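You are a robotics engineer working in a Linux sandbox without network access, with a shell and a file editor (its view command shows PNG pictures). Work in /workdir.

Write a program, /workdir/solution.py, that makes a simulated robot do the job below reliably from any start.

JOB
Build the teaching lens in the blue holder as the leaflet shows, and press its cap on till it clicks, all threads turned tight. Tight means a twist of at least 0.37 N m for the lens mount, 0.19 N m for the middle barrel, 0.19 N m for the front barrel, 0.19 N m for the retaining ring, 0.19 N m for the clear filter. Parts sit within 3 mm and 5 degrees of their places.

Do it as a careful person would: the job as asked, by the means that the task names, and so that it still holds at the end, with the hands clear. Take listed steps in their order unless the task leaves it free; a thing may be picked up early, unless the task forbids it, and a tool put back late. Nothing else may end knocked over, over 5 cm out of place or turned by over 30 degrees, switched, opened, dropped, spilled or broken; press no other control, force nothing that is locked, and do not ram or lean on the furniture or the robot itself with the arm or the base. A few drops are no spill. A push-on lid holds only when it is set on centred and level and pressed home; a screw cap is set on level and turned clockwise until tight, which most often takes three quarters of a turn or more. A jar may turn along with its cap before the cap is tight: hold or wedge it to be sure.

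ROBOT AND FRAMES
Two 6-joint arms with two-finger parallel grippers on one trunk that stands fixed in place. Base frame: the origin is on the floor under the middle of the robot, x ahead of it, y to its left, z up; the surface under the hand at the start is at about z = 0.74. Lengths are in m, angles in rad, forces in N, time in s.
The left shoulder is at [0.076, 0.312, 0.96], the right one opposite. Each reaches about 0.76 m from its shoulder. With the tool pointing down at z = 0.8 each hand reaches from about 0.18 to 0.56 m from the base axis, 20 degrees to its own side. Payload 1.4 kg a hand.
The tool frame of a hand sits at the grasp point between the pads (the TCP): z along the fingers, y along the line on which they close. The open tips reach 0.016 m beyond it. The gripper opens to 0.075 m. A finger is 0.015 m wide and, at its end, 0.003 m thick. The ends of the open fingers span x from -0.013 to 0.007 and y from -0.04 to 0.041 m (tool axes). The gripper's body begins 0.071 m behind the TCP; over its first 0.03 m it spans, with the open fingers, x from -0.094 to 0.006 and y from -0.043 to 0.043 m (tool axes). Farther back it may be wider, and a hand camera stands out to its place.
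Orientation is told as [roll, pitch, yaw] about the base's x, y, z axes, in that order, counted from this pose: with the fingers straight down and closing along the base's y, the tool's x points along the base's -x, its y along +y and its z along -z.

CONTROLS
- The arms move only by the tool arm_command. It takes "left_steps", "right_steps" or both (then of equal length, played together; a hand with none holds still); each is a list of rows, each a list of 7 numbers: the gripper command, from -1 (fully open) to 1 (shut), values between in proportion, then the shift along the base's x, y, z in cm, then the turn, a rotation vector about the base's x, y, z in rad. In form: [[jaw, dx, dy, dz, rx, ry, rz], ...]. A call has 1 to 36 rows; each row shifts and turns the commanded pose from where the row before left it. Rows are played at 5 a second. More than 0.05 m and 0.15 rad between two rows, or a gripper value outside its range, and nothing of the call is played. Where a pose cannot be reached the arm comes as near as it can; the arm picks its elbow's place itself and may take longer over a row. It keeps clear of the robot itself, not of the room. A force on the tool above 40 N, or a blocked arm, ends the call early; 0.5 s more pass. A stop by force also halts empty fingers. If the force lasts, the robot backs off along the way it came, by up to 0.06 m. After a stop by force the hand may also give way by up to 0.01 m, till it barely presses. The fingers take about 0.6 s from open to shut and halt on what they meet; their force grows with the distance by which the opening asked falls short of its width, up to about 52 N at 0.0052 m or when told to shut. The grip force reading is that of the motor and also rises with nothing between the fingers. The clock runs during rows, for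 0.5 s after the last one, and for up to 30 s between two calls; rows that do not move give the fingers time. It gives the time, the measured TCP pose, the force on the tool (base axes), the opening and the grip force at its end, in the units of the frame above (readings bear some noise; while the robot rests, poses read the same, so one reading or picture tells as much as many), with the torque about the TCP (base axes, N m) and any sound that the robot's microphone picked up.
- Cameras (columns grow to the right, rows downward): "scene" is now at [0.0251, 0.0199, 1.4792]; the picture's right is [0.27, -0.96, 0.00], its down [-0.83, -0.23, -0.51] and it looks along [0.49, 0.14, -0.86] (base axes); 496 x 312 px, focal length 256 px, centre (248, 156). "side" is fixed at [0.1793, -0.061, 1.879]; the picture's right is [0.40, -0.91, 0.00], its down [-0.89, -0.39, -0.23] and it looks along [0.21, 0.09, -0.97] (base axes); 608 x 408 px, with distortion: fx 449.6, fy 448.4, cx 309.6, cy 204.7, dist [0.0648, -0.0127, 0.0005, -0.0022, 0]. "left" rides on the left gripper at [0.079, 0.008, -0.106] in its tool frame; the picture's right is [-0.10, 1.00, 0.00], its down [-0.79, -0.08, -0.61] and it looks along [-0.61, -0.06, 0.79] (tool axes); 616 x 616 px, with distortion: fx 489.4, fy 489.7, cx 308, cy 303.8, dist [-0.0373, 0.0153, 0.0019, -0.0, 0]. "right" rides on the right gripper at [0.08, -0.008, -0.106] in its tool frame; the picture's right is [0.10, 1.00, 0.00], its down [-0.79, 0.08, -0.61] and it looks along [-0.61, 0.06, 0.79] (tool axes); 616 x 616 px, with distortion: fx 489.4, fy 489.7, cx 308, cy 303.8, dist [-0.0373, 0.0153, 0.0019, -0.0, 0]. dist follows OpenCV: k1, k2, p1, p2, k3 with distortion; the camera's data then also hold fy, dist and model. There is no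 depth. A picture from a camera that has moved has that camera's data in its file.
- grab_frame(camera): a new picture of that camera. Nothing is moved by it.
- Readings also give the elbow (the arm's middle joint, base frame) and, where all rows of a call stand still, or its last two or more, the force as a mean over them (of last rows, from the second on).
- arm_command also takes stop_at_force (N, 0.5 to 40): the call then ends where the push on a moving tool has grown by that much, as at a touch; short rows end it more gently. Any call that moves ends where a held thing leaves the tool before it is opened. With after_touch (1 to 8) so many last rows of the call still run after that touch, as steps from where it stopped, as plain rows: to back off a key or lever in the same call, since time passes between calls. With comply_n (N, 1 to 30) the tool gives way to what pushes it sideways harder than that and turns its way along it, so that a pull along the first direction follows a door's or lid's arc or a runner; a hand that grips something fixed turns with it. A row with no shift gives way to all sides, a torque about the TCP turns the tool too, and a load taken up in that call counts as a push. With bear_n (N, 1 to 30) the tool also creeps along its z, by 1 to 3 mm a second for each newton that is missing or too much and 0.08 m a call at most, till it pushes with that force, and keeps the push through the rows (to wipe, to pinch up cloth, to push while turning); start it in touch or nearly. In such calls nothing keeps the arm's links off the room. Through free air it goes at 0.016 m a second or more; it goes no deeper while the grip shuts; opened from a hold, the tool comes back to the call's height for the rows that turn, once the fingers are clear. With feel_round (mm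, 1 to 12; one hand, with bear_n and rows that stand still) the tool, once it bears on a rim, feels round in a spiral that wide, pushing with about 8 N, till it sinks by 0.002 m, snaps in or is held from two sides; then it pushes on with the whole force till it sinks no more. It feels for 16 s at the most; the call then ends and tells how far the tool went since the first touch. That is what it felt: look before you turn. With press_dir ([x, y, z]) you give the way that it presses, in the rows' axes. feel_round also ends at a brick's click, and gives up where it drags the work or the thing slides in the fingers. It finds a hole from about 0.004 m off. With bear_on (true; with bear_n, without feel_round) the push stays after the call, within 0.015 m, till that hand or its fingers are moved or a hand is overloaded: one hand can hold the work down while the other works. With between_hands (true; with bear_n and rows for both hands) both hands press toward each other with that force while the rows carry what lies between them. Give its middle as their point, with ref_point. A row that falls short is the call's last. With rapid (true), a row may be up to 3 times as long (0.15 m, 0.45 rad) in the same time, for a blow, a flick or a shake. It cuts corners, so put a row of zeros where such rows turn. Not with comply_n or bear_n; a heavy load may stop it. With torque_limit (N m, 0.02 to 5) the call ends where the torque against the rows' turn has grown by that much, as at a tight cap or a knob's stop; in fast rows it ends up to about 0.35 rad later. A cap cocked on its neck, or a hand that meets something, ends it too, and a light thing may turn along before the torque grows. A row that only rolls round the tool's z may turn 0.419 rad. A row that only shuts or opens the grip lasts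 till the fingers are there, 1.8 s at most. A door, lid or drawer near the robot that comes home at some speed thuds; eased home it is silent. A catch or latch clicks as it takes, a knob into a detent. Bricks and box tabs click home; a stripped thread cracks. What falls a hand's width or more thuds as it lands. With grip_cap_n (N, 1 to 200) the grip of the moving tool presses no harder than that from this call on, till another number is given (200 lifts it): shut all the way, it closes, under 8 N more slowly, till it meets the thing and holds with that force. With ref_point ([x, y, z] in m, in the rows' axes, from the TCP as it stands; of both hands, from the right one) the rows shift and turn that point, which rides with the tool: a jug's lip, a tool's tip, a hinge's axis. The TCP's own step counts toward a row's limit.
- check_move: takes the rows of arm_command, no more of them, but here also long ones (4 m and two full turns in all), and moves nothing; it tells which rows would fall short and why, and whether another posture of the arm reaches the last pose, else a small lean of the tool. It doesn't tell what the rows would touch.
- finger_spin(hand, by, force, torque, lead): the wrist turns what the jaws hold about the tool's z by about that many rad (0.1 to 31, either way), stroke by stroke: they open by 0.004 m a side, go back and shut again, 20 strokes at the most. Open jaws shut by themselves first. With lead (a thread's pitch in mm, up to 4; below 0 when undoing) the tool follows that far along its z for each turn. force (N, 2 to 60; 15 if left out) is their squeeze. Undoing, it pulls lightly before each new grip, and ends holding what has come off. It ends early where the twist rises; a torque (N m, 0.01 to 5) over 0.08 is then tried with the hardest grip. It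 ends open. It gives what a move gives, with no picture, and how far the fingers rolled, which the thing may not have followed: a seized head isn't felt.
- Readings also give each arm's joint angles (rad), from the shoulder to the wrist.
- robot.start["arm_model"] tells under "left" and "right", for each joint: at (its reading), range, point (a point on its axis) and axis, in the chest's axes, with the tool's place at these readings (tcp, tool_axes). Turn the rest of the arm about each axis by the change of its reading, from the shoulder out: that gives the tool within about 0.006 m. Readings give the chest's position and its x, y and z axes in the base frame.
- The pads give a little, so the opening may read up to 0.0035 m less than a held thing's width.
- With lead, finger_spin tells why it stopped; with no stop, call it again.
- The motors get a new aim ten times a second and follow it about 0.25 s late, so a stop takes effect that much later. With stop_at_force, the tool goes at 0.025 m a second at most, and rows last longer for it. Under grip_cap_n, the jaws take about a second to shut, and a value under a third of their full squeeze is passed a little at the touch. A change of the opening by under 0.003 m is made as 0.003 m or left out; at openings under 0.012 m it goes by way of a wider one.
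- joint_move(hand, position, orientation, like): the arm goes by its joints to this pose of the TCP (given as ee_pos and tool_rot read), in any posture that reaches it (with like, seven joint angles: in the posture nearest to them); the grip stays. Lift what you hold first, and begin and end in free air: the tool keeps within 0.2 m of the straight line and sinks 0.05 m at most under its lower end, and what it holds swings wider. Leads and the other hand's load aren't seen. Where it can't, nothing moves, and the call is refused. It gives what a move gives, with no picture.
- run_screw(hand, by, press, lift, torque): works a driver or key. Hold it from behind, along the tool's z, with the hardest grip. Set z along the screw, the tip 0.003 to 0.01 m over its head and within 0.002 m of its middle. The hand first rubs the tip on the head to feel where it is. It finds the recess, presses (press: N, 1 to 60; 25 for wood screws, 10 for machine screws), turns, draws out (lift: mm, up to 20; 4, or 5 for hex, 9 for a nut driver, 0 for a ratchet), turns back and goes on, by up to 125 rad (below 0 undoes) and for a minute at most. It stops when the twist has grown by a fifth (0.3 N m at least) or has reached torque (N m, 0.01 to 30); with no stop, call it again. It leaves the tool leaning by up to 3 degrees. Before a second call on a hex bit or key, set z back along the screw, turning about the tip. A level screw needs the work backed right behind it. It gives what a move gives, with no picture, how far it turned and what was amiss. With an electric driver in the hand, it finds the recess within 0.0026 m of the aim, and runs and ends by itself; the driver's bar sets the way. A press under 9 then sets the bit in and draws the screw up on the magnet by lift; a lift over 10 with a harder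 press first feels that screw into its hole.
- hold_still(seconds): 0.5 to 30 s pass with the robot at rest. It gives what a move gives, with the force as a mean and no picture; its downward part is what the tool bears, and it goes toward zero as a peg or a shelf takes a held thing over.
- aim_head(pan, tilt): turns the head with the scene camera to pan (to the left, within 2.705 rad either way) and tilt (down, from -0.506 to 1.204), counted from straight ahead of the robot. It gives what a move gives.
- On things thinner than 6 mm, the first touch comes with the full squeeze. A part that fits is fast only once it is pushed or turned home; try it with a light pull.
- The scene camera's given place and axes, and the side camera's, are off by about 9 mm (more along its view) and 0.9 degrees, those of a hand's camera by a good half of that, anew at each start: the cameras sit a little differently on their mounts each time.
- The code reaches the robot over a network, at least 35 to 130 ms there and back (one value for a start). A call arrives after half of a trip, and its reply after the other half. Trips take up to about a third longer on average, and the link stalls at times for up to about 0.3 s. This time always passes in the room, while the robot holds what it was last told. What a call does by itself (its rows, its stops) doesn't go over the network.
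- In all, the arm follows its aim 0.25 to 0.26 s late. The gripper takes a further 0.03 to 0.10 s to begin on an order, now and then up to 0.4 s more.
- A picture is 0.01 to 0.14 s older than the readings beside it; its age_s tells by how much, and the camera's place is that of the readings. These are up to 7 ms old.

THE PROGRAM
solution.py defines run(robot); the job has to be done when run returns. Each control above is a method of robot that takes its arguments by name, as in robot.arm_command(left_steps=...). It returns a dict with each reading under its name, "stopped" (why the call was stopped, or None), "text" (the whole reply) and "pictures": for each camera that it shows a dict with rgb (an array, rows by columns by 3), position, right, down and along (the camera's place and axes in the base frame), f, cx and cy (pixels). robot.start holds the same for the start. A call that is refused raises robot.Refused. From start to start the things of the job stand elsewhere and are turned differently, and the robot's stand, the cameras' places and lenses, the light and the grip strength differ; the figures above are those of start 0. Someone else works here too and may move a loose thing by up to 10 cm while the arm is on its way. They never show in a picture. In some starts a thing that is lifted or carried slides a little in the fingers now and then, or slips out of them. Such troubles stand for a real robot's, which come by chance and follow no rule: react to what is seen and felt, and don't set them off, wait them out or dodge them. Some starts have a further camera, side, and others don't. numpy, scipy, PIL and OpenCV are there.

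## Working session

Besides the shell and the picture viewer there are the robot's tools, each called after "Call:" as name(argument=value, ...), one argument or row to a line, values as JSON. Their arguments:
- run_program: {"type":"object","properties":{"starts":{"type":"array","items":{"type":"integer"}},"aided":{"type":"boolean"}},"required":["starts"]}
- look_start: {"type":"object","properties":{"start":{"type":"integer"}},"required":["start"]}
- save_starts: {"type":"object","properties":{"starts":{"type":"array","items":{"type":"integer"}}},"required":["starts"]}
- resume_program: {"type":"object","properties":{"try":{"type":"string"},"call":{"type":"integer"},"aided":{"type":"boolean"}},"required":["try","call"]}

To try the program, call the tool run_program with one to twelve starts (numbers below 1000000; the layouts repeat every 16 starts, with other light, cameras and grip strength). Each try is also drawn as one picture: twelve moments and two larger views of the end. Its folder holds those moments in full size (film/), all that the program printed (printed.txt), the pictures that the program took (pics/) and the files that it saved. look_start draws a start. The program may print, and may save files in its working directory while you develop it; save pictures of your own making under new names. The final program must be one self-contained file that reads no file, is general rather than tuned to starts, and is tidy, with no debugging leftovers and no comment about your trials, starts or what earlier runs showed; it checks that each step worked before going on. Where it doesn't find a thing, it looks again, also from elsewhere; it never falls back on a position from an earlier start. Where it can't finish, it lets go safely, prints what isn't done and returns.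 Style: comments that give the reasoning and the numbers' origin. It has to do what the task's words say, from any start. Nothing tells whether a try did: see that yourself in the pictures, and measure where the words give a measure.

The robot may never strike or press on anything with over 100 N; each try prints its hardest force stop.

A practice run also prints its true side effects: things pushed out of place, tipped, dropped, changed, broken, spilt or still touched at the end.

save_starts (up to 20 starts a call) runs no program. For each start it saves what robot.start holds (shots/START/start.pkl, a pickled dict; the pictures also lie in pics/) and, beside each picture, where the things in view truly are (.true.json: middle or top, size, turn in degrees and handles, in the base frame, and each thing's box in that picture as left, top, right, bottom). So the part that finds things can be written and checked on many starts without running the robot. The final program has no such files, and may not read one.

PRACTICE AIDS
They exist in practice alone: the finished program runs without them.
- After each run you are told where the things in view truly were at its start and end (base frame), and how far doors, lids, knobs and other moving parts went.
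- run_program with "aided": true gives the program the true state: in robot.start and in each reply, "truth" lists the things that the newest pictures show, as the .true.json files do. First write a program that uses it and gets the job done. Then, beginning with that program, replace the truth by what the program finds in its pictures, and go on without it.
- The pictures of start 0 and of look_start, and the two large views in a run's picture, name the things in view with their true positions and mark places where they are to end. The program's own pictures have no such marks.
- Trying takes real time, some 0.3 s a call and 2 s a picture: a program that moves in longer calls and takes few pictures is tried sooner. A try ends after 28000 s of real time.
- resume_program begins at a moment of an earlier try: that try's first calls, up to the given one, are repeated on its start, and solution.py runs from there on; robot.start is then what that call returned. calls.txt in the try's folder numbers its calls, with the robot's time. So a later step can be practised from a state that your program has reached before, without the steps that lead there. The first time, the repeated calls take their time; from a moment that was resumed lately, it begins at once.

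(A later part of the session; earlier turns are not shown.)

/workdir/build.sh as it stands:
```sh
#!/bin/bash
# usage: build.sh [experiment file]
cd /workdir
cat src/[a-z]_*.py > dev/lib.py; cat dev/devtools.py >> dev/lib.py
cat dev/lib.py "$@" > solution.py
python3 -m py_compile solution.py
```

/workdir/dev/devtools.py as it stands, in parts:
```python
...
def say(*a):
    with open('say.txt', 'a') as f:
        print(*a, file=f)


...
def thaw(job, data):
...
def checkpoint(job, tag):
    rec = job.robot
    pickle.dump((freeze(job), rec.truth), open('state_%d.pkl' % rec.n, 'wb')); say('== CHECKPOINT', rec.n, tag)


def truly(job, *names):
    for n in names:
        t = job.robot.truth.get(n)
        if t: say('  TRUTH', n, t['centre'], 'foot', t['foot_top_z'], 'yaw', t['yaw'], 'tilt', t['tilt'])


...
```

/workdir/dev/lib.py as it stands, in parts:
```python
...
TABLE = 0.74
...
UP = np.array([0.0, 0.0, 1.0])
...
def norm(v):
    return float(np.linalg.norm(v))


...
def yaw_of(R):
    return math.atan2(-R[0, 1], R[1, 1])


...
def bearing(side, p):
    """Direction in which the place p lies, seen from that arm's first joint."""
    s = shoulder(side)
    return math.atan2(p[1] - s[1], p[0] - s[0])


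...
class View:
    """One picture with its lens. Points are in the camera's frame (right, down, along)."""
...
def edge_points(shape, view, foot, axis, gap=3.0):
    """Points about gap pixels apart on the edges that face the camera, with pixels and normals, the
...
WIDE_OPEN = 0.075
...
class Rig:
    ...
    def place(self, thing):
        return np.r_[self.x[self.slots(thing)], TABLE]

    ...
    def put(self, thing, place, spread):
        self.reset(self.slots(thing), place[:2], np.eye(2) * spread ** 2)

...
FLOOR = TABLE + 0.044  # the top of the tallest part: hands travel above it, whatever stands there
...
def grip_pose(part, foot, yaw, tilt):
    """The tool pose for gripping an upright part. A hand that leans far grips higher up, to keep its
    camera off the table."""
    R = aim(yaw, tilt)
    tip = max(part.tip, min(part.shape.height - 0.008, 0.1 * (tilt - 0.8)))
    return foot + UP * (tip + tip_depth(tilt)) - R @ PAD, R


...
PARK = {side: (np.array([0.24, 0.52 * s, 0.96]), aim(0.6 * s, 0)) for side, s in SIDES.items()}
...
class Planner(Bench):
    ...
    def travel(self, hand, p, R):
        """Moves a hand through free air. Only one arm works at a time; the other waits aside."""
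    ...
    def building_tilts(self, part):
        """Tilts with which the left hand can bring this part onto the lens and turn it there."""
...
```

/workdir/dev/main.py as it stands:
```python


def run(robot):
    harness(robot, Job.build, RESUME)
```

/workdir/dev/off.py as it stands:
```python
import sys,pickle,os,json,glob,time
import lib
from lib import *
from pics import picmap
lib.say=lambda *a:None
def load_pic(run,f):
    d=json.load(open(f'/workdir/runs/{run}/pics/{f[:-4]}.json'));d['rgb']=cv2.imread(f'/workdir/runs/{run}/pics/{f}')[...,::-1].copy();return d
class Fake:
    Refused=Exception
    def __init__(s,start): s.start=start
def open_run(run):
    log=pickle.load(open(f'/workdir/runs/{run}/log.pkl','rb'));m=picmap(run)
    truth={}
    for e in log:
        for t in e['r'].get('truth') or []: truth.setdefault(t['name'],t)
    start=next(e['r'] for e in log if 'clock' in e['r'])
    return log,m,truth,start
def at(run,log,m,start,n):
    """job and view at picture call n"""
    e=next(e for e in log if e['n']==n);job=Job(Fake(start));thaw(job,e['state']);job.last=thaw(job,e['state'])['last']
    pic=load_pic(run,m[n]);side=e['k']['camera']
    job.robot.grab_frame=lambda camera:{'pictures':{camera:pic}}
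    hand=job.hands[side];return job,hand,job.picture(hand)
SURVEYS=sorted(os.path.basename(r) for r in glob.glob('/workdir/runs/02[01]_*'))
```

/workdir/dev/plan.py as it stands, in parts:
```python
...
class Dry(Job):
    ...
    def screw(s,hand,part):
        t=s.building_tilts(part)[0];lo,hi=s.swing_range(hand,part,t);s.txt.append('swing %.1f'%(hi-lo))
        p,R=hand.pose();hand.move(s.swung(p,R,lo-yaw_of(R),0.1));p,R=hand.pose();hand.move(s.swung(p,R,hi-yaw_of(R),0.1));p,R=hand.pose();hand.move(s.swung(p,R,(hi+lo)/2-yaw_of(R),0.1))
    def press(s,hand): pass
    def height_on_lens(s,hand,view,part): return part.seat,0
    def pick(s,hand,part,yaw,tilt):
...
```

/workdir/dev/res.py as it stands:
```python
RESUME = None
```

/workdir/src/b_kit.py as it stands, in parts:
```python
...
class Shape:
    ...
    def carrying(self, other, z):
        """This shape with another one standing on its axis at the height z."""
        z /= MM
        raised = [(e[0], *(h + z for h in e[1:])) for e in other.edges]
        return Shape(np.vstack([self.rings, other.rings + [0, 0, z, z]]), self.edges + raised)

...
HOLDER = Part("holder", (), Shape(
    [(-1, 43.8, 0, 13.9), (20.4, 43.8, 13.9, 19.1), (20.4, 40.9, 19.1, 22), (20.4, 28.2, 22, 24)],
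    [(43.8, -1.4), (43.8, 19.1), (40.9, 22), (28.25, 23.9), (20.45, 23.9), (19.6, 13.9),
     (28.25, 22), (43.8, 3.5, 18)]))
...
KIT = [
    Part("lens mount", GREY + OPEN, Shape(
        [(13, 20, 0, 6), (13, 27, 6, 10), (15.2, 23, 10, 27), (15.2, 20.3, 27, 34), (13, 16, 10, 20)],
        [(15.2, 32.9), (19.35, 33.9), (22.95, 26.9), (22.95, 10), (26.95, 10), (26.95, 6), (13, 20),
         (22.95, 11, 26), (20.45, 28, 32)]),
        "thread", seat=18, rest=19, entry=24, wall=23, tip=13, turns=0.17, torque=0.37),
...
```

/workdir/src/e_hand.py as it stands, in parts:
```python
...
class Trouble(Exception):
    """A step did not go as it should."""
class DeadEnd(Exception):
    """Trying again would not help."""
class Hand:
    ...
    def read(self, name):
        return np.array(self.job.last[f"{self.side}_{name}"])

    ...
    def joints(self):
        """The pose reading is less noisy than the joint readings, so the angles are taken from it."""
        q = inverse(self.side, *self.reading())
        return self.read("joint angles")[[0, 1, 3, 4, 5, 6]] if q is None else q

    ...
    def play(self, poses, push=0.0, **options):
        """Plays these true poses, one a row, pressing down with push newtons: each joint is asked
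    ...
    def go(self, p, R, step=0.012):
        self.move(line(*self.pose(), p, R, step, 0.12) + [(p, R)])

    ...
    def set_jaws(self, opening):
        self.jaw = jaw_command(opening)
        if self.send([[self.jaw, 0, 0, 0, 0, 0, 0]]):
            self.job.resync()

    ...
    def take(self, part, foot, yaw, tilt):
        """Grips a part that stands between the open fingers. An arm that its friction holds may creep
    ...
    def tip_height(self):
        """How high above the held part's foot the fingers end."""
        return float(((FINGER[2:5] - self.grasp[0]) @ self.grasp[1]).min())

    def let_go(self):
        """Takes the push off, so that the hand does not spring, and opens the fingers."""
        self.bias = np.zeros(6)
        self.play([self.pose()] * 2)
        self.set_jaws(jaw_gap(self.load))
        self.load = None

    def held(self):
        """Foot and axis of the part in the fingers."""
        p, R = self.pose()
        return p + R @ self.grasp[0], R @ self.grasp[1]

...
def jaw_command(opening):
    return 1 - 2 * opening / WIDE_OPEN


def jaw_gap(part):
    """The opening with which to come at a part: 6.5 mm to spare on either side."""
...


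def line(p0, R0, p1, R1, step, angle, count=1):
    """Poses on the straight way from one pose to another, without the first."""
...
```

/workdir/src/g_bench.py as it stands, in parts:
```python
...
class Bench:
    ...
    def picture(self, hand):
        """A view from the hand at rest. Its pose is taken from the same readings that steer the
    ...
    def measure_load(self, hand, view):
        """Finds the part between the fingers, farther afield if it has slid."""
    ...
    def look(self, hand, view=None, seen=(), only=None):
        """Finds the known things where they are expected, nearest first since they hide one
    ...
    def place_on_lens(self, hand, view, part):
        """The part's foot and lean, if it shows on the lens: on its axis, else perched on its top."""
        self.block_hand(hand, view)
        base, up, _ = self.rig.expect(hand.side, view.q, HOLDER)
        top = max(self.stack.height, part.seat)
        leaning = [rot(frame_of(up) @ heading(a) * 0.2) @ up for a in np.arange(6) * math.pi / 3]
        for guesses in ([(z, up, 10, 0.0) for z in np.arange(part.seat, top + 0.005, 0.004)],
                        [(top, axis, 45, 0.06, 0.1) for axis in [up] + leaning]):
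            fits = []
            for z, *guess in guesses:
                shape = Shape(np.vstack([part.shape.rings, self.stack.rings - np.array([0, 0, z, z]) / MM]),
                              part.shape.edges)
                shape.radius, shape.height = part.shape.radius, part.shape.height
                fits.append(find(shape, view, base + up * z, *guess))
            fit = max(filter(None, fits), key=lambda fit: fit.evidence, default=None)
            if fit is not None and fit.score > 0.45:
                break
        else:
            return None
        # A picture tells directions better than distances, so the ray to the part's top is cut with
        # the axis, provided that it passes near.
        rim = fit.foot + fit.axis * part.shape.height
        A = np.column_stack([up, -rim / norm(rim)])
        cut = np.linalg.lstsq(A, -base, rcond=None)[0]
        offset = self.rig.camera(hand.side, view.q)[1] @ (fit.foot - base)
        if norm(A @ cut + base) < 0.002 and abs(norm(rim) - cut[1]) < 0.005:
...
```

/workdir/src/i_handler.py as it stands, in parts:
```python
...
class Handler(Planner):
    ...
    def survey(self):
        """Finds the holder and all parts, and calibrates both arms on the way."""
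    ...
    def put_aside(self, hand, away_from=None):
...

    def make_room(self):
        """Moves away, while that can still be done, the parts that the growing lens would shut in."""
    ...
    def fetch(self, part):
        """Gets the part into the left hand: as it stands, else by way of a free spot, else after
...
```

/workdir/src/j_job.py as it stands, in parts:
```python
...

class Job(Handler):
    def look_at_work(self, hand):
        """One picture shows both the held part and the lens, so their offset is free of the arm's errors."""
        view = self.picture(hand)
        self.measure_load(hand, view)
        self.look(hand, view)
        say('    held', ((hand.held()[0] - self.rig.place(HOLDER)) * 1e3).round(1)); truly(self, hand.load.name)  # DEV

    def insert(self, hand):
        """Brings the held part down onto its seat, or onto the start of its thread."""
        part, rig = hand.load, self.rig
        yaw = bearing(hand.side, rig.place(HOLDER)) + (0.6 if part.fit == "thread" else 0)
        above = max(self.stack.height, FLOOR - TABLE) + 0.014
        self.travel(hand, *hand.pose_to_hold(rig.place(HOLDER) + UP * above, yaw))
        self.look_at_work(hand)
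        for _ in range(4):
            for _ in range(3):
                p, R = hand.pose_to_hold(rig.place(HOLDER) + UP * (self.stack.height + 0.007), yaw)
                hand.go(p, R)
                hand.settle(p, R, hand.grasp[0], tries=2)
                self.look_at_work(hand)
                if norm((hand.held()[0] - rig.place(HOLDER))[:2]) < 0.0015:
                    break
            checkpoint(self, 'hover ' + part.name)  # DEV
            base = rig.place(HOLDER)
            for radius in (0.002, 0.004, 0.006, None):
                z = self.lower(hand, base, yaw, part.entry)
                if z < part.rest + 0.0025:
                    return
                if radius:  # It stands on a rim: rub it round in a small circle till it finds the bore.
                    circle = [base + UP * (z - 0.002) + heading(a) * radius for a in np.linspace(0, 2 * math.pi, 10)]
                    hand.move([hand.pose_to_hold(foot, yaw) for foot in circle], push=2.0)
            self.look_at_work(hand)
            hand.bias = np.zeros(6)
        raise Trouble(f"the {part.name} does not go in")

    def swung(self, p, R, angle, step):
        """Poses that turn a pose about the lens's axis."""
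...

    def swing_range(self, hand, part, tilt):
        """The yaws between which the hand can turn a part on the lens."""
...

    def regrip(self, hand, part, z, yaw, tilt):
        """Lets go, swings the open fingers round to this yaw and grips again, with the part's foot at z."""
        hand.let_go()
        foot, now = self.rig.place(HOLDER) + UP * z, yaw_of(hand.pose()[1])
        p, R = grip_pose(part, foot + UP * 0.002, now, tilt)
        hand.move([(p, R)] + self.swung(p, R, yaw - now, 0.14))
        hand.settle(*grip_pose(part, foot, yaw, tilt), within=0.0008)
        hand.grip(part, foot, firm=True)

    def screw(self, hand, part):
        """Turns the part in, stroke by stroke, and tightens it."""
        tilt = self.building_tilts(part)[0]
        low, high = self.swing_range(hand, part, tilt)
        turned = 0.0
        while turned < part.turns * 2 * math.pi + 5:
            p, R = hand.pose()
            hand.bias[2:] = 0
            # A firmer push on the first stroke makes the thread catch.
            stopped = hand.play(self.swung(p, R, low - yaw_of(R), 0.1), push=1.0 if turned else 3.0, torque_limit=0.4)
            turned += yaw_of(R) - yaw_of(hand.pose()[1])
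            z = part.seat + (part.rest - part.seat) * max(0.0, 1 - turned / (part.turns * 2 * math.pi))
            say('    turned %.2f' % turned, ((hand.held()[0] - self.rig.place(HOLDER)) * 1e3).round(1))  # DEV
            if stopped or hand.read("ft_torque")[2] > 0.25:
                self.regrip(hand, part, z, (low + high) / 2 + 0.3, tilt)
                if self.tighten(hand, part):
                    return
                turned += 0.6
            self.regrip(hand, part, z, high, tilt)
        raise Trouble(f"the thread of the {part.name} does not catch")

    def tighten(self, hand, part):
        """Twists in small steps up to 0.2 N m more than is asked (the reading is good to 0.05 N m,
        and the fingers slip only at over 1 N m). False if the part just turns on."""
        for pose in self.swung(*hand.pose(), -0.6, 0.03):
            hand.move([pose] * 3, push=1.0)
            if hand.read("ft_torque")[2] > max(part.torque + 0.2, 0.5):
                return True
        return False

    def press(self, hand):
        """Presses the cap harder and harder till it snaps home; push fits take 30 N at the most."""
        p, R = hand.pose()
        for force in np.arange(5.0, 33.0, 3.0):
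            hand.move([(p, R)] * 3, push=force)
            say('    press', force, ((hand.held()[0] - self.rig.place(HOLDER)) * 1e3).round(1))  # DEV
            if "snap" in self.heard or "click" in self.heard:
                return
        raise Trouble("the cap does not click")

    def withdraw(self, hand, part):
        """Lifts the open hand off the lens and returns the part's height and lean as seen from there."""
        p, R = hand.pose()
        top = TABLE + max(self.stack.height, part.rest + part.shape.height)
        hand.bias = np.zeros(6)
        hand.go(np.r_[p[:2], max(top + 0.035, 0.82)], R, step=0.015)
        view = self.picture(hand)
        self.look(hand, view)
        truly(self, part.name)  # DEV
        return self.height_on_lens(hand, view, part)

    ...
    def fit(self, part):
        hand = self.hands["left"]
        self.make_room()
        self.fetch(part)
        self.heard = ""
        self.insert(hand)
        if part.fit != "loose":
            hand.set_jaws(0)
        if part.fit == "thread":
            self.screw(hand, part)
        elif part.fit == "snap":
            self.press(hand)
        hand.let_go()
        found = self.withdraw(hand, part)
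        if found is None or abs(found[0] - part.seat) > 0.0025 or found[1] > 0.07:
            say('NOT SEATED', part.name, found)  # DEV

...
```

```bash
cd /workdir; python3 - <<'E'
f='src/j_job.py'
s=open(f).read()
def sub(a,b):
    global s
    assert s.count(a)==1,(a,s.count(a));s=s.replace(a,b)
sub('''class Job(Handler):
''','''class Job(Handler):
    turned = 0.0  # how far the current part has been screwed in
    fastened = False  # whether it has been felt to be tight or heard to click

''')
sub('''        self.look_at_work(hand)
        for _ in range(4):
''','''        self.look_at_work(hand)
        if hand.tip_height() < part.tip - 0.003:
            raise Trouble(f"the {part.name} is held too low")
        for _ in range(3):
''')
i=s.index('    def screw(');j=s.index('    def tighten(')
s=s[:i]+'''    def screw(self, hand, part):
        """Turns the part in, stroke by stroke, and tightens it. One that jams long before its
        thread's end has gone on askew and is taken off again."""
        tilt, thread = self.building_tilts(part)[0], part.turns * 2 * math.pi
        low, high = self.swing_range(hand, part, tilt)
        hand.set_jaws(0)
        while self.turned < thread + 5:
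            # A firmer push on the first stroke makes the thread catch.
            stopped = self.stroke(hand, low, push=1.0 if self.turned else 3.0, torque_limit=0.4)
            if stopped or hand.read("ft_torque")[2] > 0.25:
                self.regrip(hand, part, (low + high) / 2 + 0.3, tilt)
                if self.tighten(hand, part):
                    if self.turned > 0.7 * thread:
                        self.fastened = True
                        return
                    break
            self.regrip(hand, part, high, tilt)
        self.turned = min(self.turned, thread)
        while self.turned > -0.5:
            self.regrip(hand, part, low, tilt)
            self.stroke(hand, high)
        self.turned = 0.0
        raise Trouble(f"the thread of the {part.name} does not run")

    def stroke(self, hand, yaw, **options):
        """Turns the held part about the lens's axis to this yaw. Returns why it stopped short, or None."""
        p, R = hand.pose()
        hand.bias[2:] = 0
        stopped = hand.play(self.swung(p, R, yaw - yaw_of(R), 0.1), **options)
        self.turned += yaw_of(R) - yaw_of(hand.pose()[1])
        say('    turned %.2f' % self.turned, ((hand.held()[0] - self.rig.place(HOLDER)) * 1e3).round(1))  # DEV
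        return stopped

'''+s[j:]
sub('''    def regrip(self, hand, part, z, yaw, tilt):
        """Lets go, swings the open fingers round to this yaw and grips again, with the part's foot at z."""
        hand.let_go()
        foot, now = self.rig.place(HOLDER) + UP * z, yaw_of(hand.pose()[1])
''','''    def foot_on_thread(self, part):
        done = np.clip(self.turned / (part.turns * 2 * math.pi), 0, 1)
        return self.rig.place(HOLDER) + UP * (part.rest + done * (part.seat - part.rest))

    def regrip(self, hand, part, yaw, tilt):
        """Lets go, swings the open fingers round to this yaw and grips again."""
        hand.let_go()
        foot, now = self.foot_on_thread(part), yaw_of(hand.pose()[1])
''')
sub('''                return True
        return False

    def press''','''                return True
        self.turned += 0.6
        return False

    def press''')
sub('''        p, R = hand.pose()
        for force in''','''        hand.set_jaws(0)
        p, R = hand.pose()
        for force in''')
sub('''            if "snap" in self.heard or "click" in self.heard:
                return
''','''            if "snap" in self.heard or "click" in self.heard:
                self.fastened = True
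                return
''')
i=s.index('    def withdraw(')
s=s[:i]+'''    def is_seated(self, part, found):
        return (found is not None and found[1] < 0.07
                and norm(found[0] - self.rig.place(HOLDER) - UP * part.seat) < 0.0025)

    def inspect(self, hand, part):
        """Lifts the open hand off the lens and looks for the part there, from up to three sides unless
        it shows seated. Returns its foot and lean, or None."""
        (p, R), found = hand.pose(), None
        p[2] = max(p[2], TABLE + max(self.stack.height, part.rest + part.shape.height) + 0.035, 0.82)
        hand.bias = np.zeros(6)
        hand.go(p, R, step=0.015)
        for swing in (None, 0.5, -0.5):
            if swing:
                pose = self.swung(p, R, bearing(hand.side, p) + swing - yaw_of(R), 9.0)[-1]
                hand.go(*pose)
            view = self.picture(hand)
            self.look(hand, view)
            truly(self, part.name)  # DEV
            found = self.place_on_lens(hand, view, part) or found
            if self.is_seated(part, found):
                break
        return found

    def retake(self, hand, part, foot):
        """Grips a part that stands on the lens, from the hand's place above it."""
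        yaw, tilt = bearing(hand.side, foot), self.building_tilts(part)[0]
        p, R = grip_pose(part, foot, yaw, tilt)
        hand.jaw = jaw_command(jaw_gap(part))
        hand.go(np.r_[p[:2], max(hand.pose()[0][2], p[2] + part.shape.height)], R)
        hand.go(p + UP * 0.004, R)
        hand.take(part, foot, yaw, tilt)

    def recover(self, part):
        """After a mishap: lifts the hands clear and sets down what they still hold, unless it is fast
        on the lens. Returns the foot and lean of the current part if it has stayed on the lens."""
        found = None
        for hand in self.hands.values():
            load, (p, R) = hand.load, hand.pose()
            foot = hand.held()[0] if load else p
            over_lens = norm((foot - self.rig.place(HOLDER))[:2]) < 0.04
            hand.bias = np.zeros(6)
            if load and not (self.turned or self.fastened):
                rise = max(FLOOR, TABLE + self.stack.height * over_lens) + 0.014 - foot[2]
                hand.play(line(p, R, p + UP * max(rise, 0.0), R, 0.01, 0.1))
                if self.holds(hand):
                    self.put_aside(hand)
                    continue
                self.rig.put(load, foot, 0.03)
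                truly(self, load.name)  # DEV
            elif not over_lens:
                hand.play(line(p, R, np.r_[p[:2], max(p[2], FLOOR + 0.03)], R, 0.01, 0.1))
            hand.load = None
            hand.set_jaws(WIDE_OPEN)
            if over_lens and hand.side == "left" and part not in self.loose:
                found = self.inspect(hand, part)
        if self.turned and found is None:
            return self.foot_on_thread(part), 0.0
        return found

    def holds(self, hand):
        try:
            self.measure_load(hand, self.picture(hand))
        except Trouble:
            return False
        return True

    def fit(self, part, found):
        """Fits the part, from the table or from where it was found on the lens."""
        hand = self.hands["left"]
        if found is None:
            self.make_room()
            self.fetch(part)
        else:
            self.retake(hand, part, found[0])
        if not self.turned:
            self.heard = ""
            self.insert(hand)
        if part.fit == "thread":
            self.screw(hand, part)
        elif part.fit == "snap":
            self.press(hand)
        hand.let_go()
        return self.inspect(hand, part)

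    def add(self, part):
        """Tries until the part is in place. A loose part that has been felt to reach its seat counts
        as seated unless a picture shows otherwise."""
        self.turned, self.fastened = 0.0, False
        found, mishap = None, False
        for _ in range(12):
            try:
                found = self.recover(part) if mishap else self.fit(part, found)
            except Trouble as trouble:
                print(f"Trouble: {trouble}")
                say('TROUBLE', trouble, [(h.load.name, h.held()[0]) for h in self.hands.values() if h.load])  # DEV
                mishap = True
                continue
            if self.fastened or part.fit == "loose" and (self.is_seated(part, found) or not (found or mishap)):
                self.built.append(part)
                self.stack = self.stack.carrying(part.shape, part.seat)
                checkpoint(self, 'built ' + part.name)  # DEV
                return
            mishap = False
        raise DeadEnd(f"the {part.name} could not be fitted")

    def build(self):
        if self.loose or self.built: self.survey = lambda: None  # DEV
        self.survey()
        checkpoint(self, 'surveyed')  # DEV
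        for part in KIT[len(self.built):]:
            self.add(part)
        self.travel(self.hands["left"], *PARK["left"])
        say('DONE')  # DEV

    def give_up(self):
        """Leaves things safe as far as that can be done: nothing in the fingers, the hands aside."""
        steps = [lambda: self.recover(KIT[min(len(self.built), len(KIT) - 1)])]
        steps += [lambda hand=hand: self.travel(hand, *PARK[hand.side]) for hand in self.hands.values()]
        for step in steps:
            try:
                step()
            except (Trouble, DeadEnd, self.robot.Refused) as trouble:
                print(f"Could not clear away: {trouble}")


def run(robot):
    job = Job(robot)
    try:
        job.build()
    except (Trouble, DeadEnd, robot.Refused) as trouble:
        print(f"Stopped: {trouble}")
        job.give_up()
    missing = [part.name for part in KIT if part not in job.built]
    print("Not fitted: " + ", ".join(missing) if missing else "The lens is built and its cap has clicked.")
'''
open(f,'w').write(s)
E
sed -i 's/if k not in (.robot., .hands., .rig., .stack., .last.)}/if k not in ("robot", "hands", "rig", "stack", "last", "survey")}/' dev/devtools.py
./build.sh dev/res.py dev/main.py; cd dev; cat > t52.py <<'E'
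from off import *
import re
from multiprocessing import Pool
def work(run):
    r='/workdir/runs/'+run;log,m,truth,start=open_run(run);out=[]
    for l in open(r+'/say.txt'):
        q=re.match(r'== CHECKPOINT (\d+) built (.*)',l)
        if not q: continue
        n=int(q[1]);e=next(e for e in log if e['n']==n)
        job=Job(Fake(start));job.last=thaw(job,pickle.load(open(f'{r}/state_{n}.pkl','rb'))[0])['last'];h=job.hands['left']
        if len(job.built)==12: continue
        view=View(load_pic(run,m[n]));view.q=h.joints();nxt=KIT[len(job.built)]
        txt=[];lib.say=lambda *a:txt.append(a[2][6:] if 'on lens' in a[0] else '')
        f=job.place_on_lens(h,view,nxt)
        if f: out.append(nxt.name+' '+txt[-1])
    return run,out
if __name__=='__main__':
    for r,o in Pool(2).imap(work,['031_start%d'%k for k in (1,3,6,8)]): print(r,*o,sep='\n  ')
E
export OMP_NUM_THREADS=1 OPENBLAS_NUM_THREADS=1; time python3 t52.py
```

```text
031_start1
  aperture ring 0.48 z 28.0 aside 0.1 lean 2.2 depth 3.8
  clear filter 0.63 z 134.2 aside 0.4 lean 0.1 depth -6.8
  front cap 0.65 z 135.8 aside 0.2 lean 2.6 depth 4.2
031_start3
  small lens cell 0.45 z 48.3 aside 5.9 lean 1.4 depth 2.7
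  clear filter 0.58 z 133.3 aside 0.0 lean 0.1 depth -6.3
  front cap 0.67 z 135.7 aside 0.0 lean 2.6 depth 4.0
031_start6
  aperture ring 0.50 z 23.5 aside 0.1 lean 0.7 depth 6.0
  clear filter 0.54 z 134.1 aside 0.0 lean 2.3 depth -5.5
  front cap 0.72 z 135.9 aside 0.0 lean 2.3 depth 4.4
031_start8
  aperture ring 0.47 z 28.1 aside 0.1 lean 2.3 depth 3.2
  flat lens cell 0.50 z 81.0 aside 0.2 lean 4.3 depth 0.3
  clear filter 0.62 z 133.8 aside 0.1 lean 0.0 depth -6.6
  front cap 0.66 z 135.7 aside 0.1 lean 2.5 depth 4.1
real	0m23.639s
user	0m43.415s
sys	0m0.323s
```

```bash
cd /workdir; python3 - <<'E'
f='src/g_bench.py'
s=open(f).read()
def sub(a,b):
    global s
    assert s.count(a)==1,(a,s.count(a));s=s.replace(a,b)
sub('''        top = max(self.stack.height, part.seat)
''','''        # The lens's own edges are left out, or its top would pass for the part.
        for pixel in edge_points(self.stack, view, base, up, 1.0)[1]:
            cv2.circle(view.blocked, tuple(pixel.round().astype(int).tolist()), 2, 1, -1)
        top = max(self.stack.height, part.seat)
''')
open(f,'w').write(s)
E
./build.sh dev/res.py dev/main.py; cd dev; cat > t52.py <<'E'
from off import *
import re
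from multiprocessing import Pool
def work(run):
    r='/workdir/runs/'+run;log,m,truth,start=open_run(run);out=[];pos=[]
    for l in open(r+'/say.txt'):
        q=re.match(r'== CHECKPOINT (\d+) built (.*)',l)
        if not q: continue
        n=int(q[1]);e=next(e for e in log if e['n']==n)
        job=Job(Fake(start));job.last=thaw(job,pickle.load(open(f'{r}/state_{n}.pkl','rb'))[0])['last'];h=job.hands['left']
        view=View(load_pic(run,m[n]));view.q=h.joints()
        txt=[];lib.say=lambda *a:txt.append(a[2][6:] if 'on lens' in a[0] else '')
        if len(job.built)<12:
            nxt=KIT[len(job.built)];f=job.place_on_lens(h,view,nxt)
            if f: out.append(nxt.name+' '+txt[-1])
        part=job.built.pop();job.stack=HOLDER.shape
        for p in job.built: job.stack=job.stack.carrying(p.shape,p.seat)
        f=job.place_on_lens(h,view,part);w=txt[-1].split() if f else None
        pos.append(part.name[:3]+' '+(('%s/%s'%(w[0],w[-1]))+('' if job.is_seated(part,f) else ' NOT '+txt[-1]) if f else 'NONE'))
    return run,out+[' '.join(pos)]
if __name__=='__main__':
    for r,o in Pool(2).imap(work,['031_start%d'%k for k in (1,3,6,8,9,15)]): print(r,*o,sep='\n  ')
E
export OMP_NUM_THREADS=1 OPENBLAS_NUM_THREADS=1; time python3 t52.py
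```

```text
031_start1
  front cap 0.60 z 137.0 aside 0.2 lean 2.1 depth -5.3
  len 0.85/-0.1 sma 0.95/-0.8 ape 0.93/-0.6 mid 0.69/-1.0 iri 0.87/-0.9 fla 0.88/-1.0 foc 0.66/0.3 fro 0.81/0.6 lar 0.92/-0.5 ret 0.82/-0.8 cle 0.68/0.1 fro 0.79/1.1
031_start3
  small lens cell 0.47 z 47.7 aside 5.8 lean 1.5 depth 3.9
  front cap 0.57 z 137.0 aside 0.1 lean 2.9 depth -5.4
  len 0.73/-0.3 sma 0.90/0.4 ape 0.88/-0.7 mid 0.61/0.5 iri 0.86/0.4 fla 0.82/-0.8 foc 0.63/0.3 fro 0.69/0.5 lar 0.78/0.8 ret 0.65/-0.4 cle 0.68/-0.3 fro 0.77/0.9
031_start6
  front cap 0.71 z 133.0 aside 0.0 lean 1.9 depth -3.9
  len 0.81/-0.5 sma 0.88/-1.4 ape 0.93/-0.3 mid 0.71/-0.6 iri 0.89/-0.3 fla 0.90/-1.1 foc 0.68/-0.7 fro 0.80/0.8 lar 0.90/-0.7 ret 0.82/-0.8 cle 0.74/0.0 fro 0.77/1.3
031_start8
  front cap 0.70 z 132.9 aside 0.0 lean 1.3 depth -4.3
  len 0.83/-0.2 sma 0.90/-1.1 ape 0.91/-0.1 mid 0.70/-0.6 iri 0.86/0.3 fla 0.90/-0.1 foc 0.74/0.6 fro 0.78/0.8 lar 0.92/-1.0 ret 0.74/-0.7 cle 0.70/0.0 fro 0.82/0.8
031_start9
  front cap 0.63 z 133.1 aside 0.1 lean 1.6 depth -4.6
  len 0.75/-0.6 sma 0.85/0.2 ape 0.90/-0.0 mid 0.65/-0.2 iri 0.87/0.2 fla 0.84/-0.9 foc 0.70/0.4 fro 0.73/-0.3 lar 0.78/-0.3 ret 0.67/-0.8 cle 0.69/-0.5 fro 0.74/1.1
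031_start15
  clear filter 0.47 z 130.9 aside 0.1 lean 3.3 depth -3.0
  front cap 0.70 z 132.9 aside 0.1 lean 1.4 depth -4.1
  len 0.77/-0.7 sma 0.83/-0.3 ape 0.89/-0.8 mid 0.64/-0.1 iri 0.86/-0.2 fla 0.84/-1.2 foc 0.63/0.4 fro 0.70/0.6 lar 0.82/0.6 ret 0.69/-0.3 cle 0.68/-0.1 fro 0.77/1.4
real	0m38.787s
user	1m14.140s
sys	0m0.273s
```

```bash
cd /workdir; python3 - <<'E'
f='src/g_bench.py'
s=open(f).read()
def sub(a,b):
    global s
    assert s.count(a)==1,(a,s.count(a));s=s.replace(a,b)
sub('''            fit = max(filter(None, fits), key=lambda fit: fit.evidence, default=None)
            if fit is not None and fit.score > 0.45:
                break
''','''            fits = [fit for fit in fits if fit and fit.score > 0.5 and (fit.foot - base) @ up > part.seat - 0.0025]
            if fits:
                fit = max(fits, key=lambda fit: fit.evidence)
                break
''')
open(f,'w').write(s)
f='dev/plan.py'
s=open(f).read()
sub("def height_on_lens(s,hand,view,part): return part.seat,0","def place_on_lens(s,hand,view,part): return s.rig.place(HOLDER)+UP*part.seat,0")
sub("        job.build()","        job.survey=lambda:None;job.build()")
sub("t=s.building_tilts(part)[0];lo,hi","s.fastened=True;t=s.building_tilts(part)[0];lo,hi")
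sub("def press(s,hand): pass","def press(s,hand): s.fastened=True")
open(f,'w').write(s)
E
./build.sh dev/res.py dev/main.py; cd dev; export OMP_NUM_THREADS=1 OPENBLAS_NUM_THREADS=1; python3 t52.py | cut -c1-150; python3 plan.py "[0,9]" "[0]"
```

```text
031_start1
  len 0.85/-0.1 sma 0.95/-0.8 ape 0.93/-0.6 mid 0.69/-1.0 iri 0.87/-0.9 fla 0.88/-1.0 foc 0.66/0.3 fro 0.81/0.6 lar 0.92/-0.5 ret 0.82/-0.8 cle 0.68/0
031_start3
  len 0.73/-0.3 sma 0.90/0.4 ape 0.88/-0.7 mid 0.61/0.5 iri 0.86/0.4 fla 0.82/-0.8 foc 0.63/0.3 fro 0.69/0.5 lar 0.78/0.8 ret 0.65/-0.4 cle 0.68/-0.3 
031_start6
  len 0.81/-0.5 sma 0.88/-1.4 ape 0.93/-0.3 mid 0.71/-0.6 iri 0.89/-0.3 fla 0.90/-1.1 foc 0.68/-0.7 fro 0.80/0.8 lar 0.90/-0.7 ret 0.82/-0.8 cle 0.74/
031_start8
  len 0.83/-0.2 sma 0.90/-1.1 ape 0.91/-0.1 mid 0.70/-0.6 iri 0.86/0.3 fla 0.90/-0.1 foc 0.74/0.6 fro 0.78/0.8 lar 0.92/-1.0 ret 0.74/-0.7 cle 0.70/0.
031_start9
  len 0.75/-0.6 sma 0.85/0.2 ape 0.90/-0.0 mid 0.65/-0.2 iri 0.87/0.2 fla 0.84/-0.9 foc 0.70/0.4 fro 0.73/-0.3 lar 0.78/-0.3 ret 0.67/-0.8 cle 0.69/-0
031_start15
  len 0.77/-0.7 sma 0.83/-0.3 ape 0.89/-0.8 mid 0.64/-0.1 iri 0.86/-0.2 fla 0.84/-1.2 foc 0.63/0.4 fro 0.70/0.6 lar 0.82/0.6 ret 0.69/-0.3 cle 0.68/-0
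0/0 ok 15s leaf 57  parts 17  swing 2.4 | 3
9/0 ok 13s leaf 40  parts 21  swing 2.4 | 4
```

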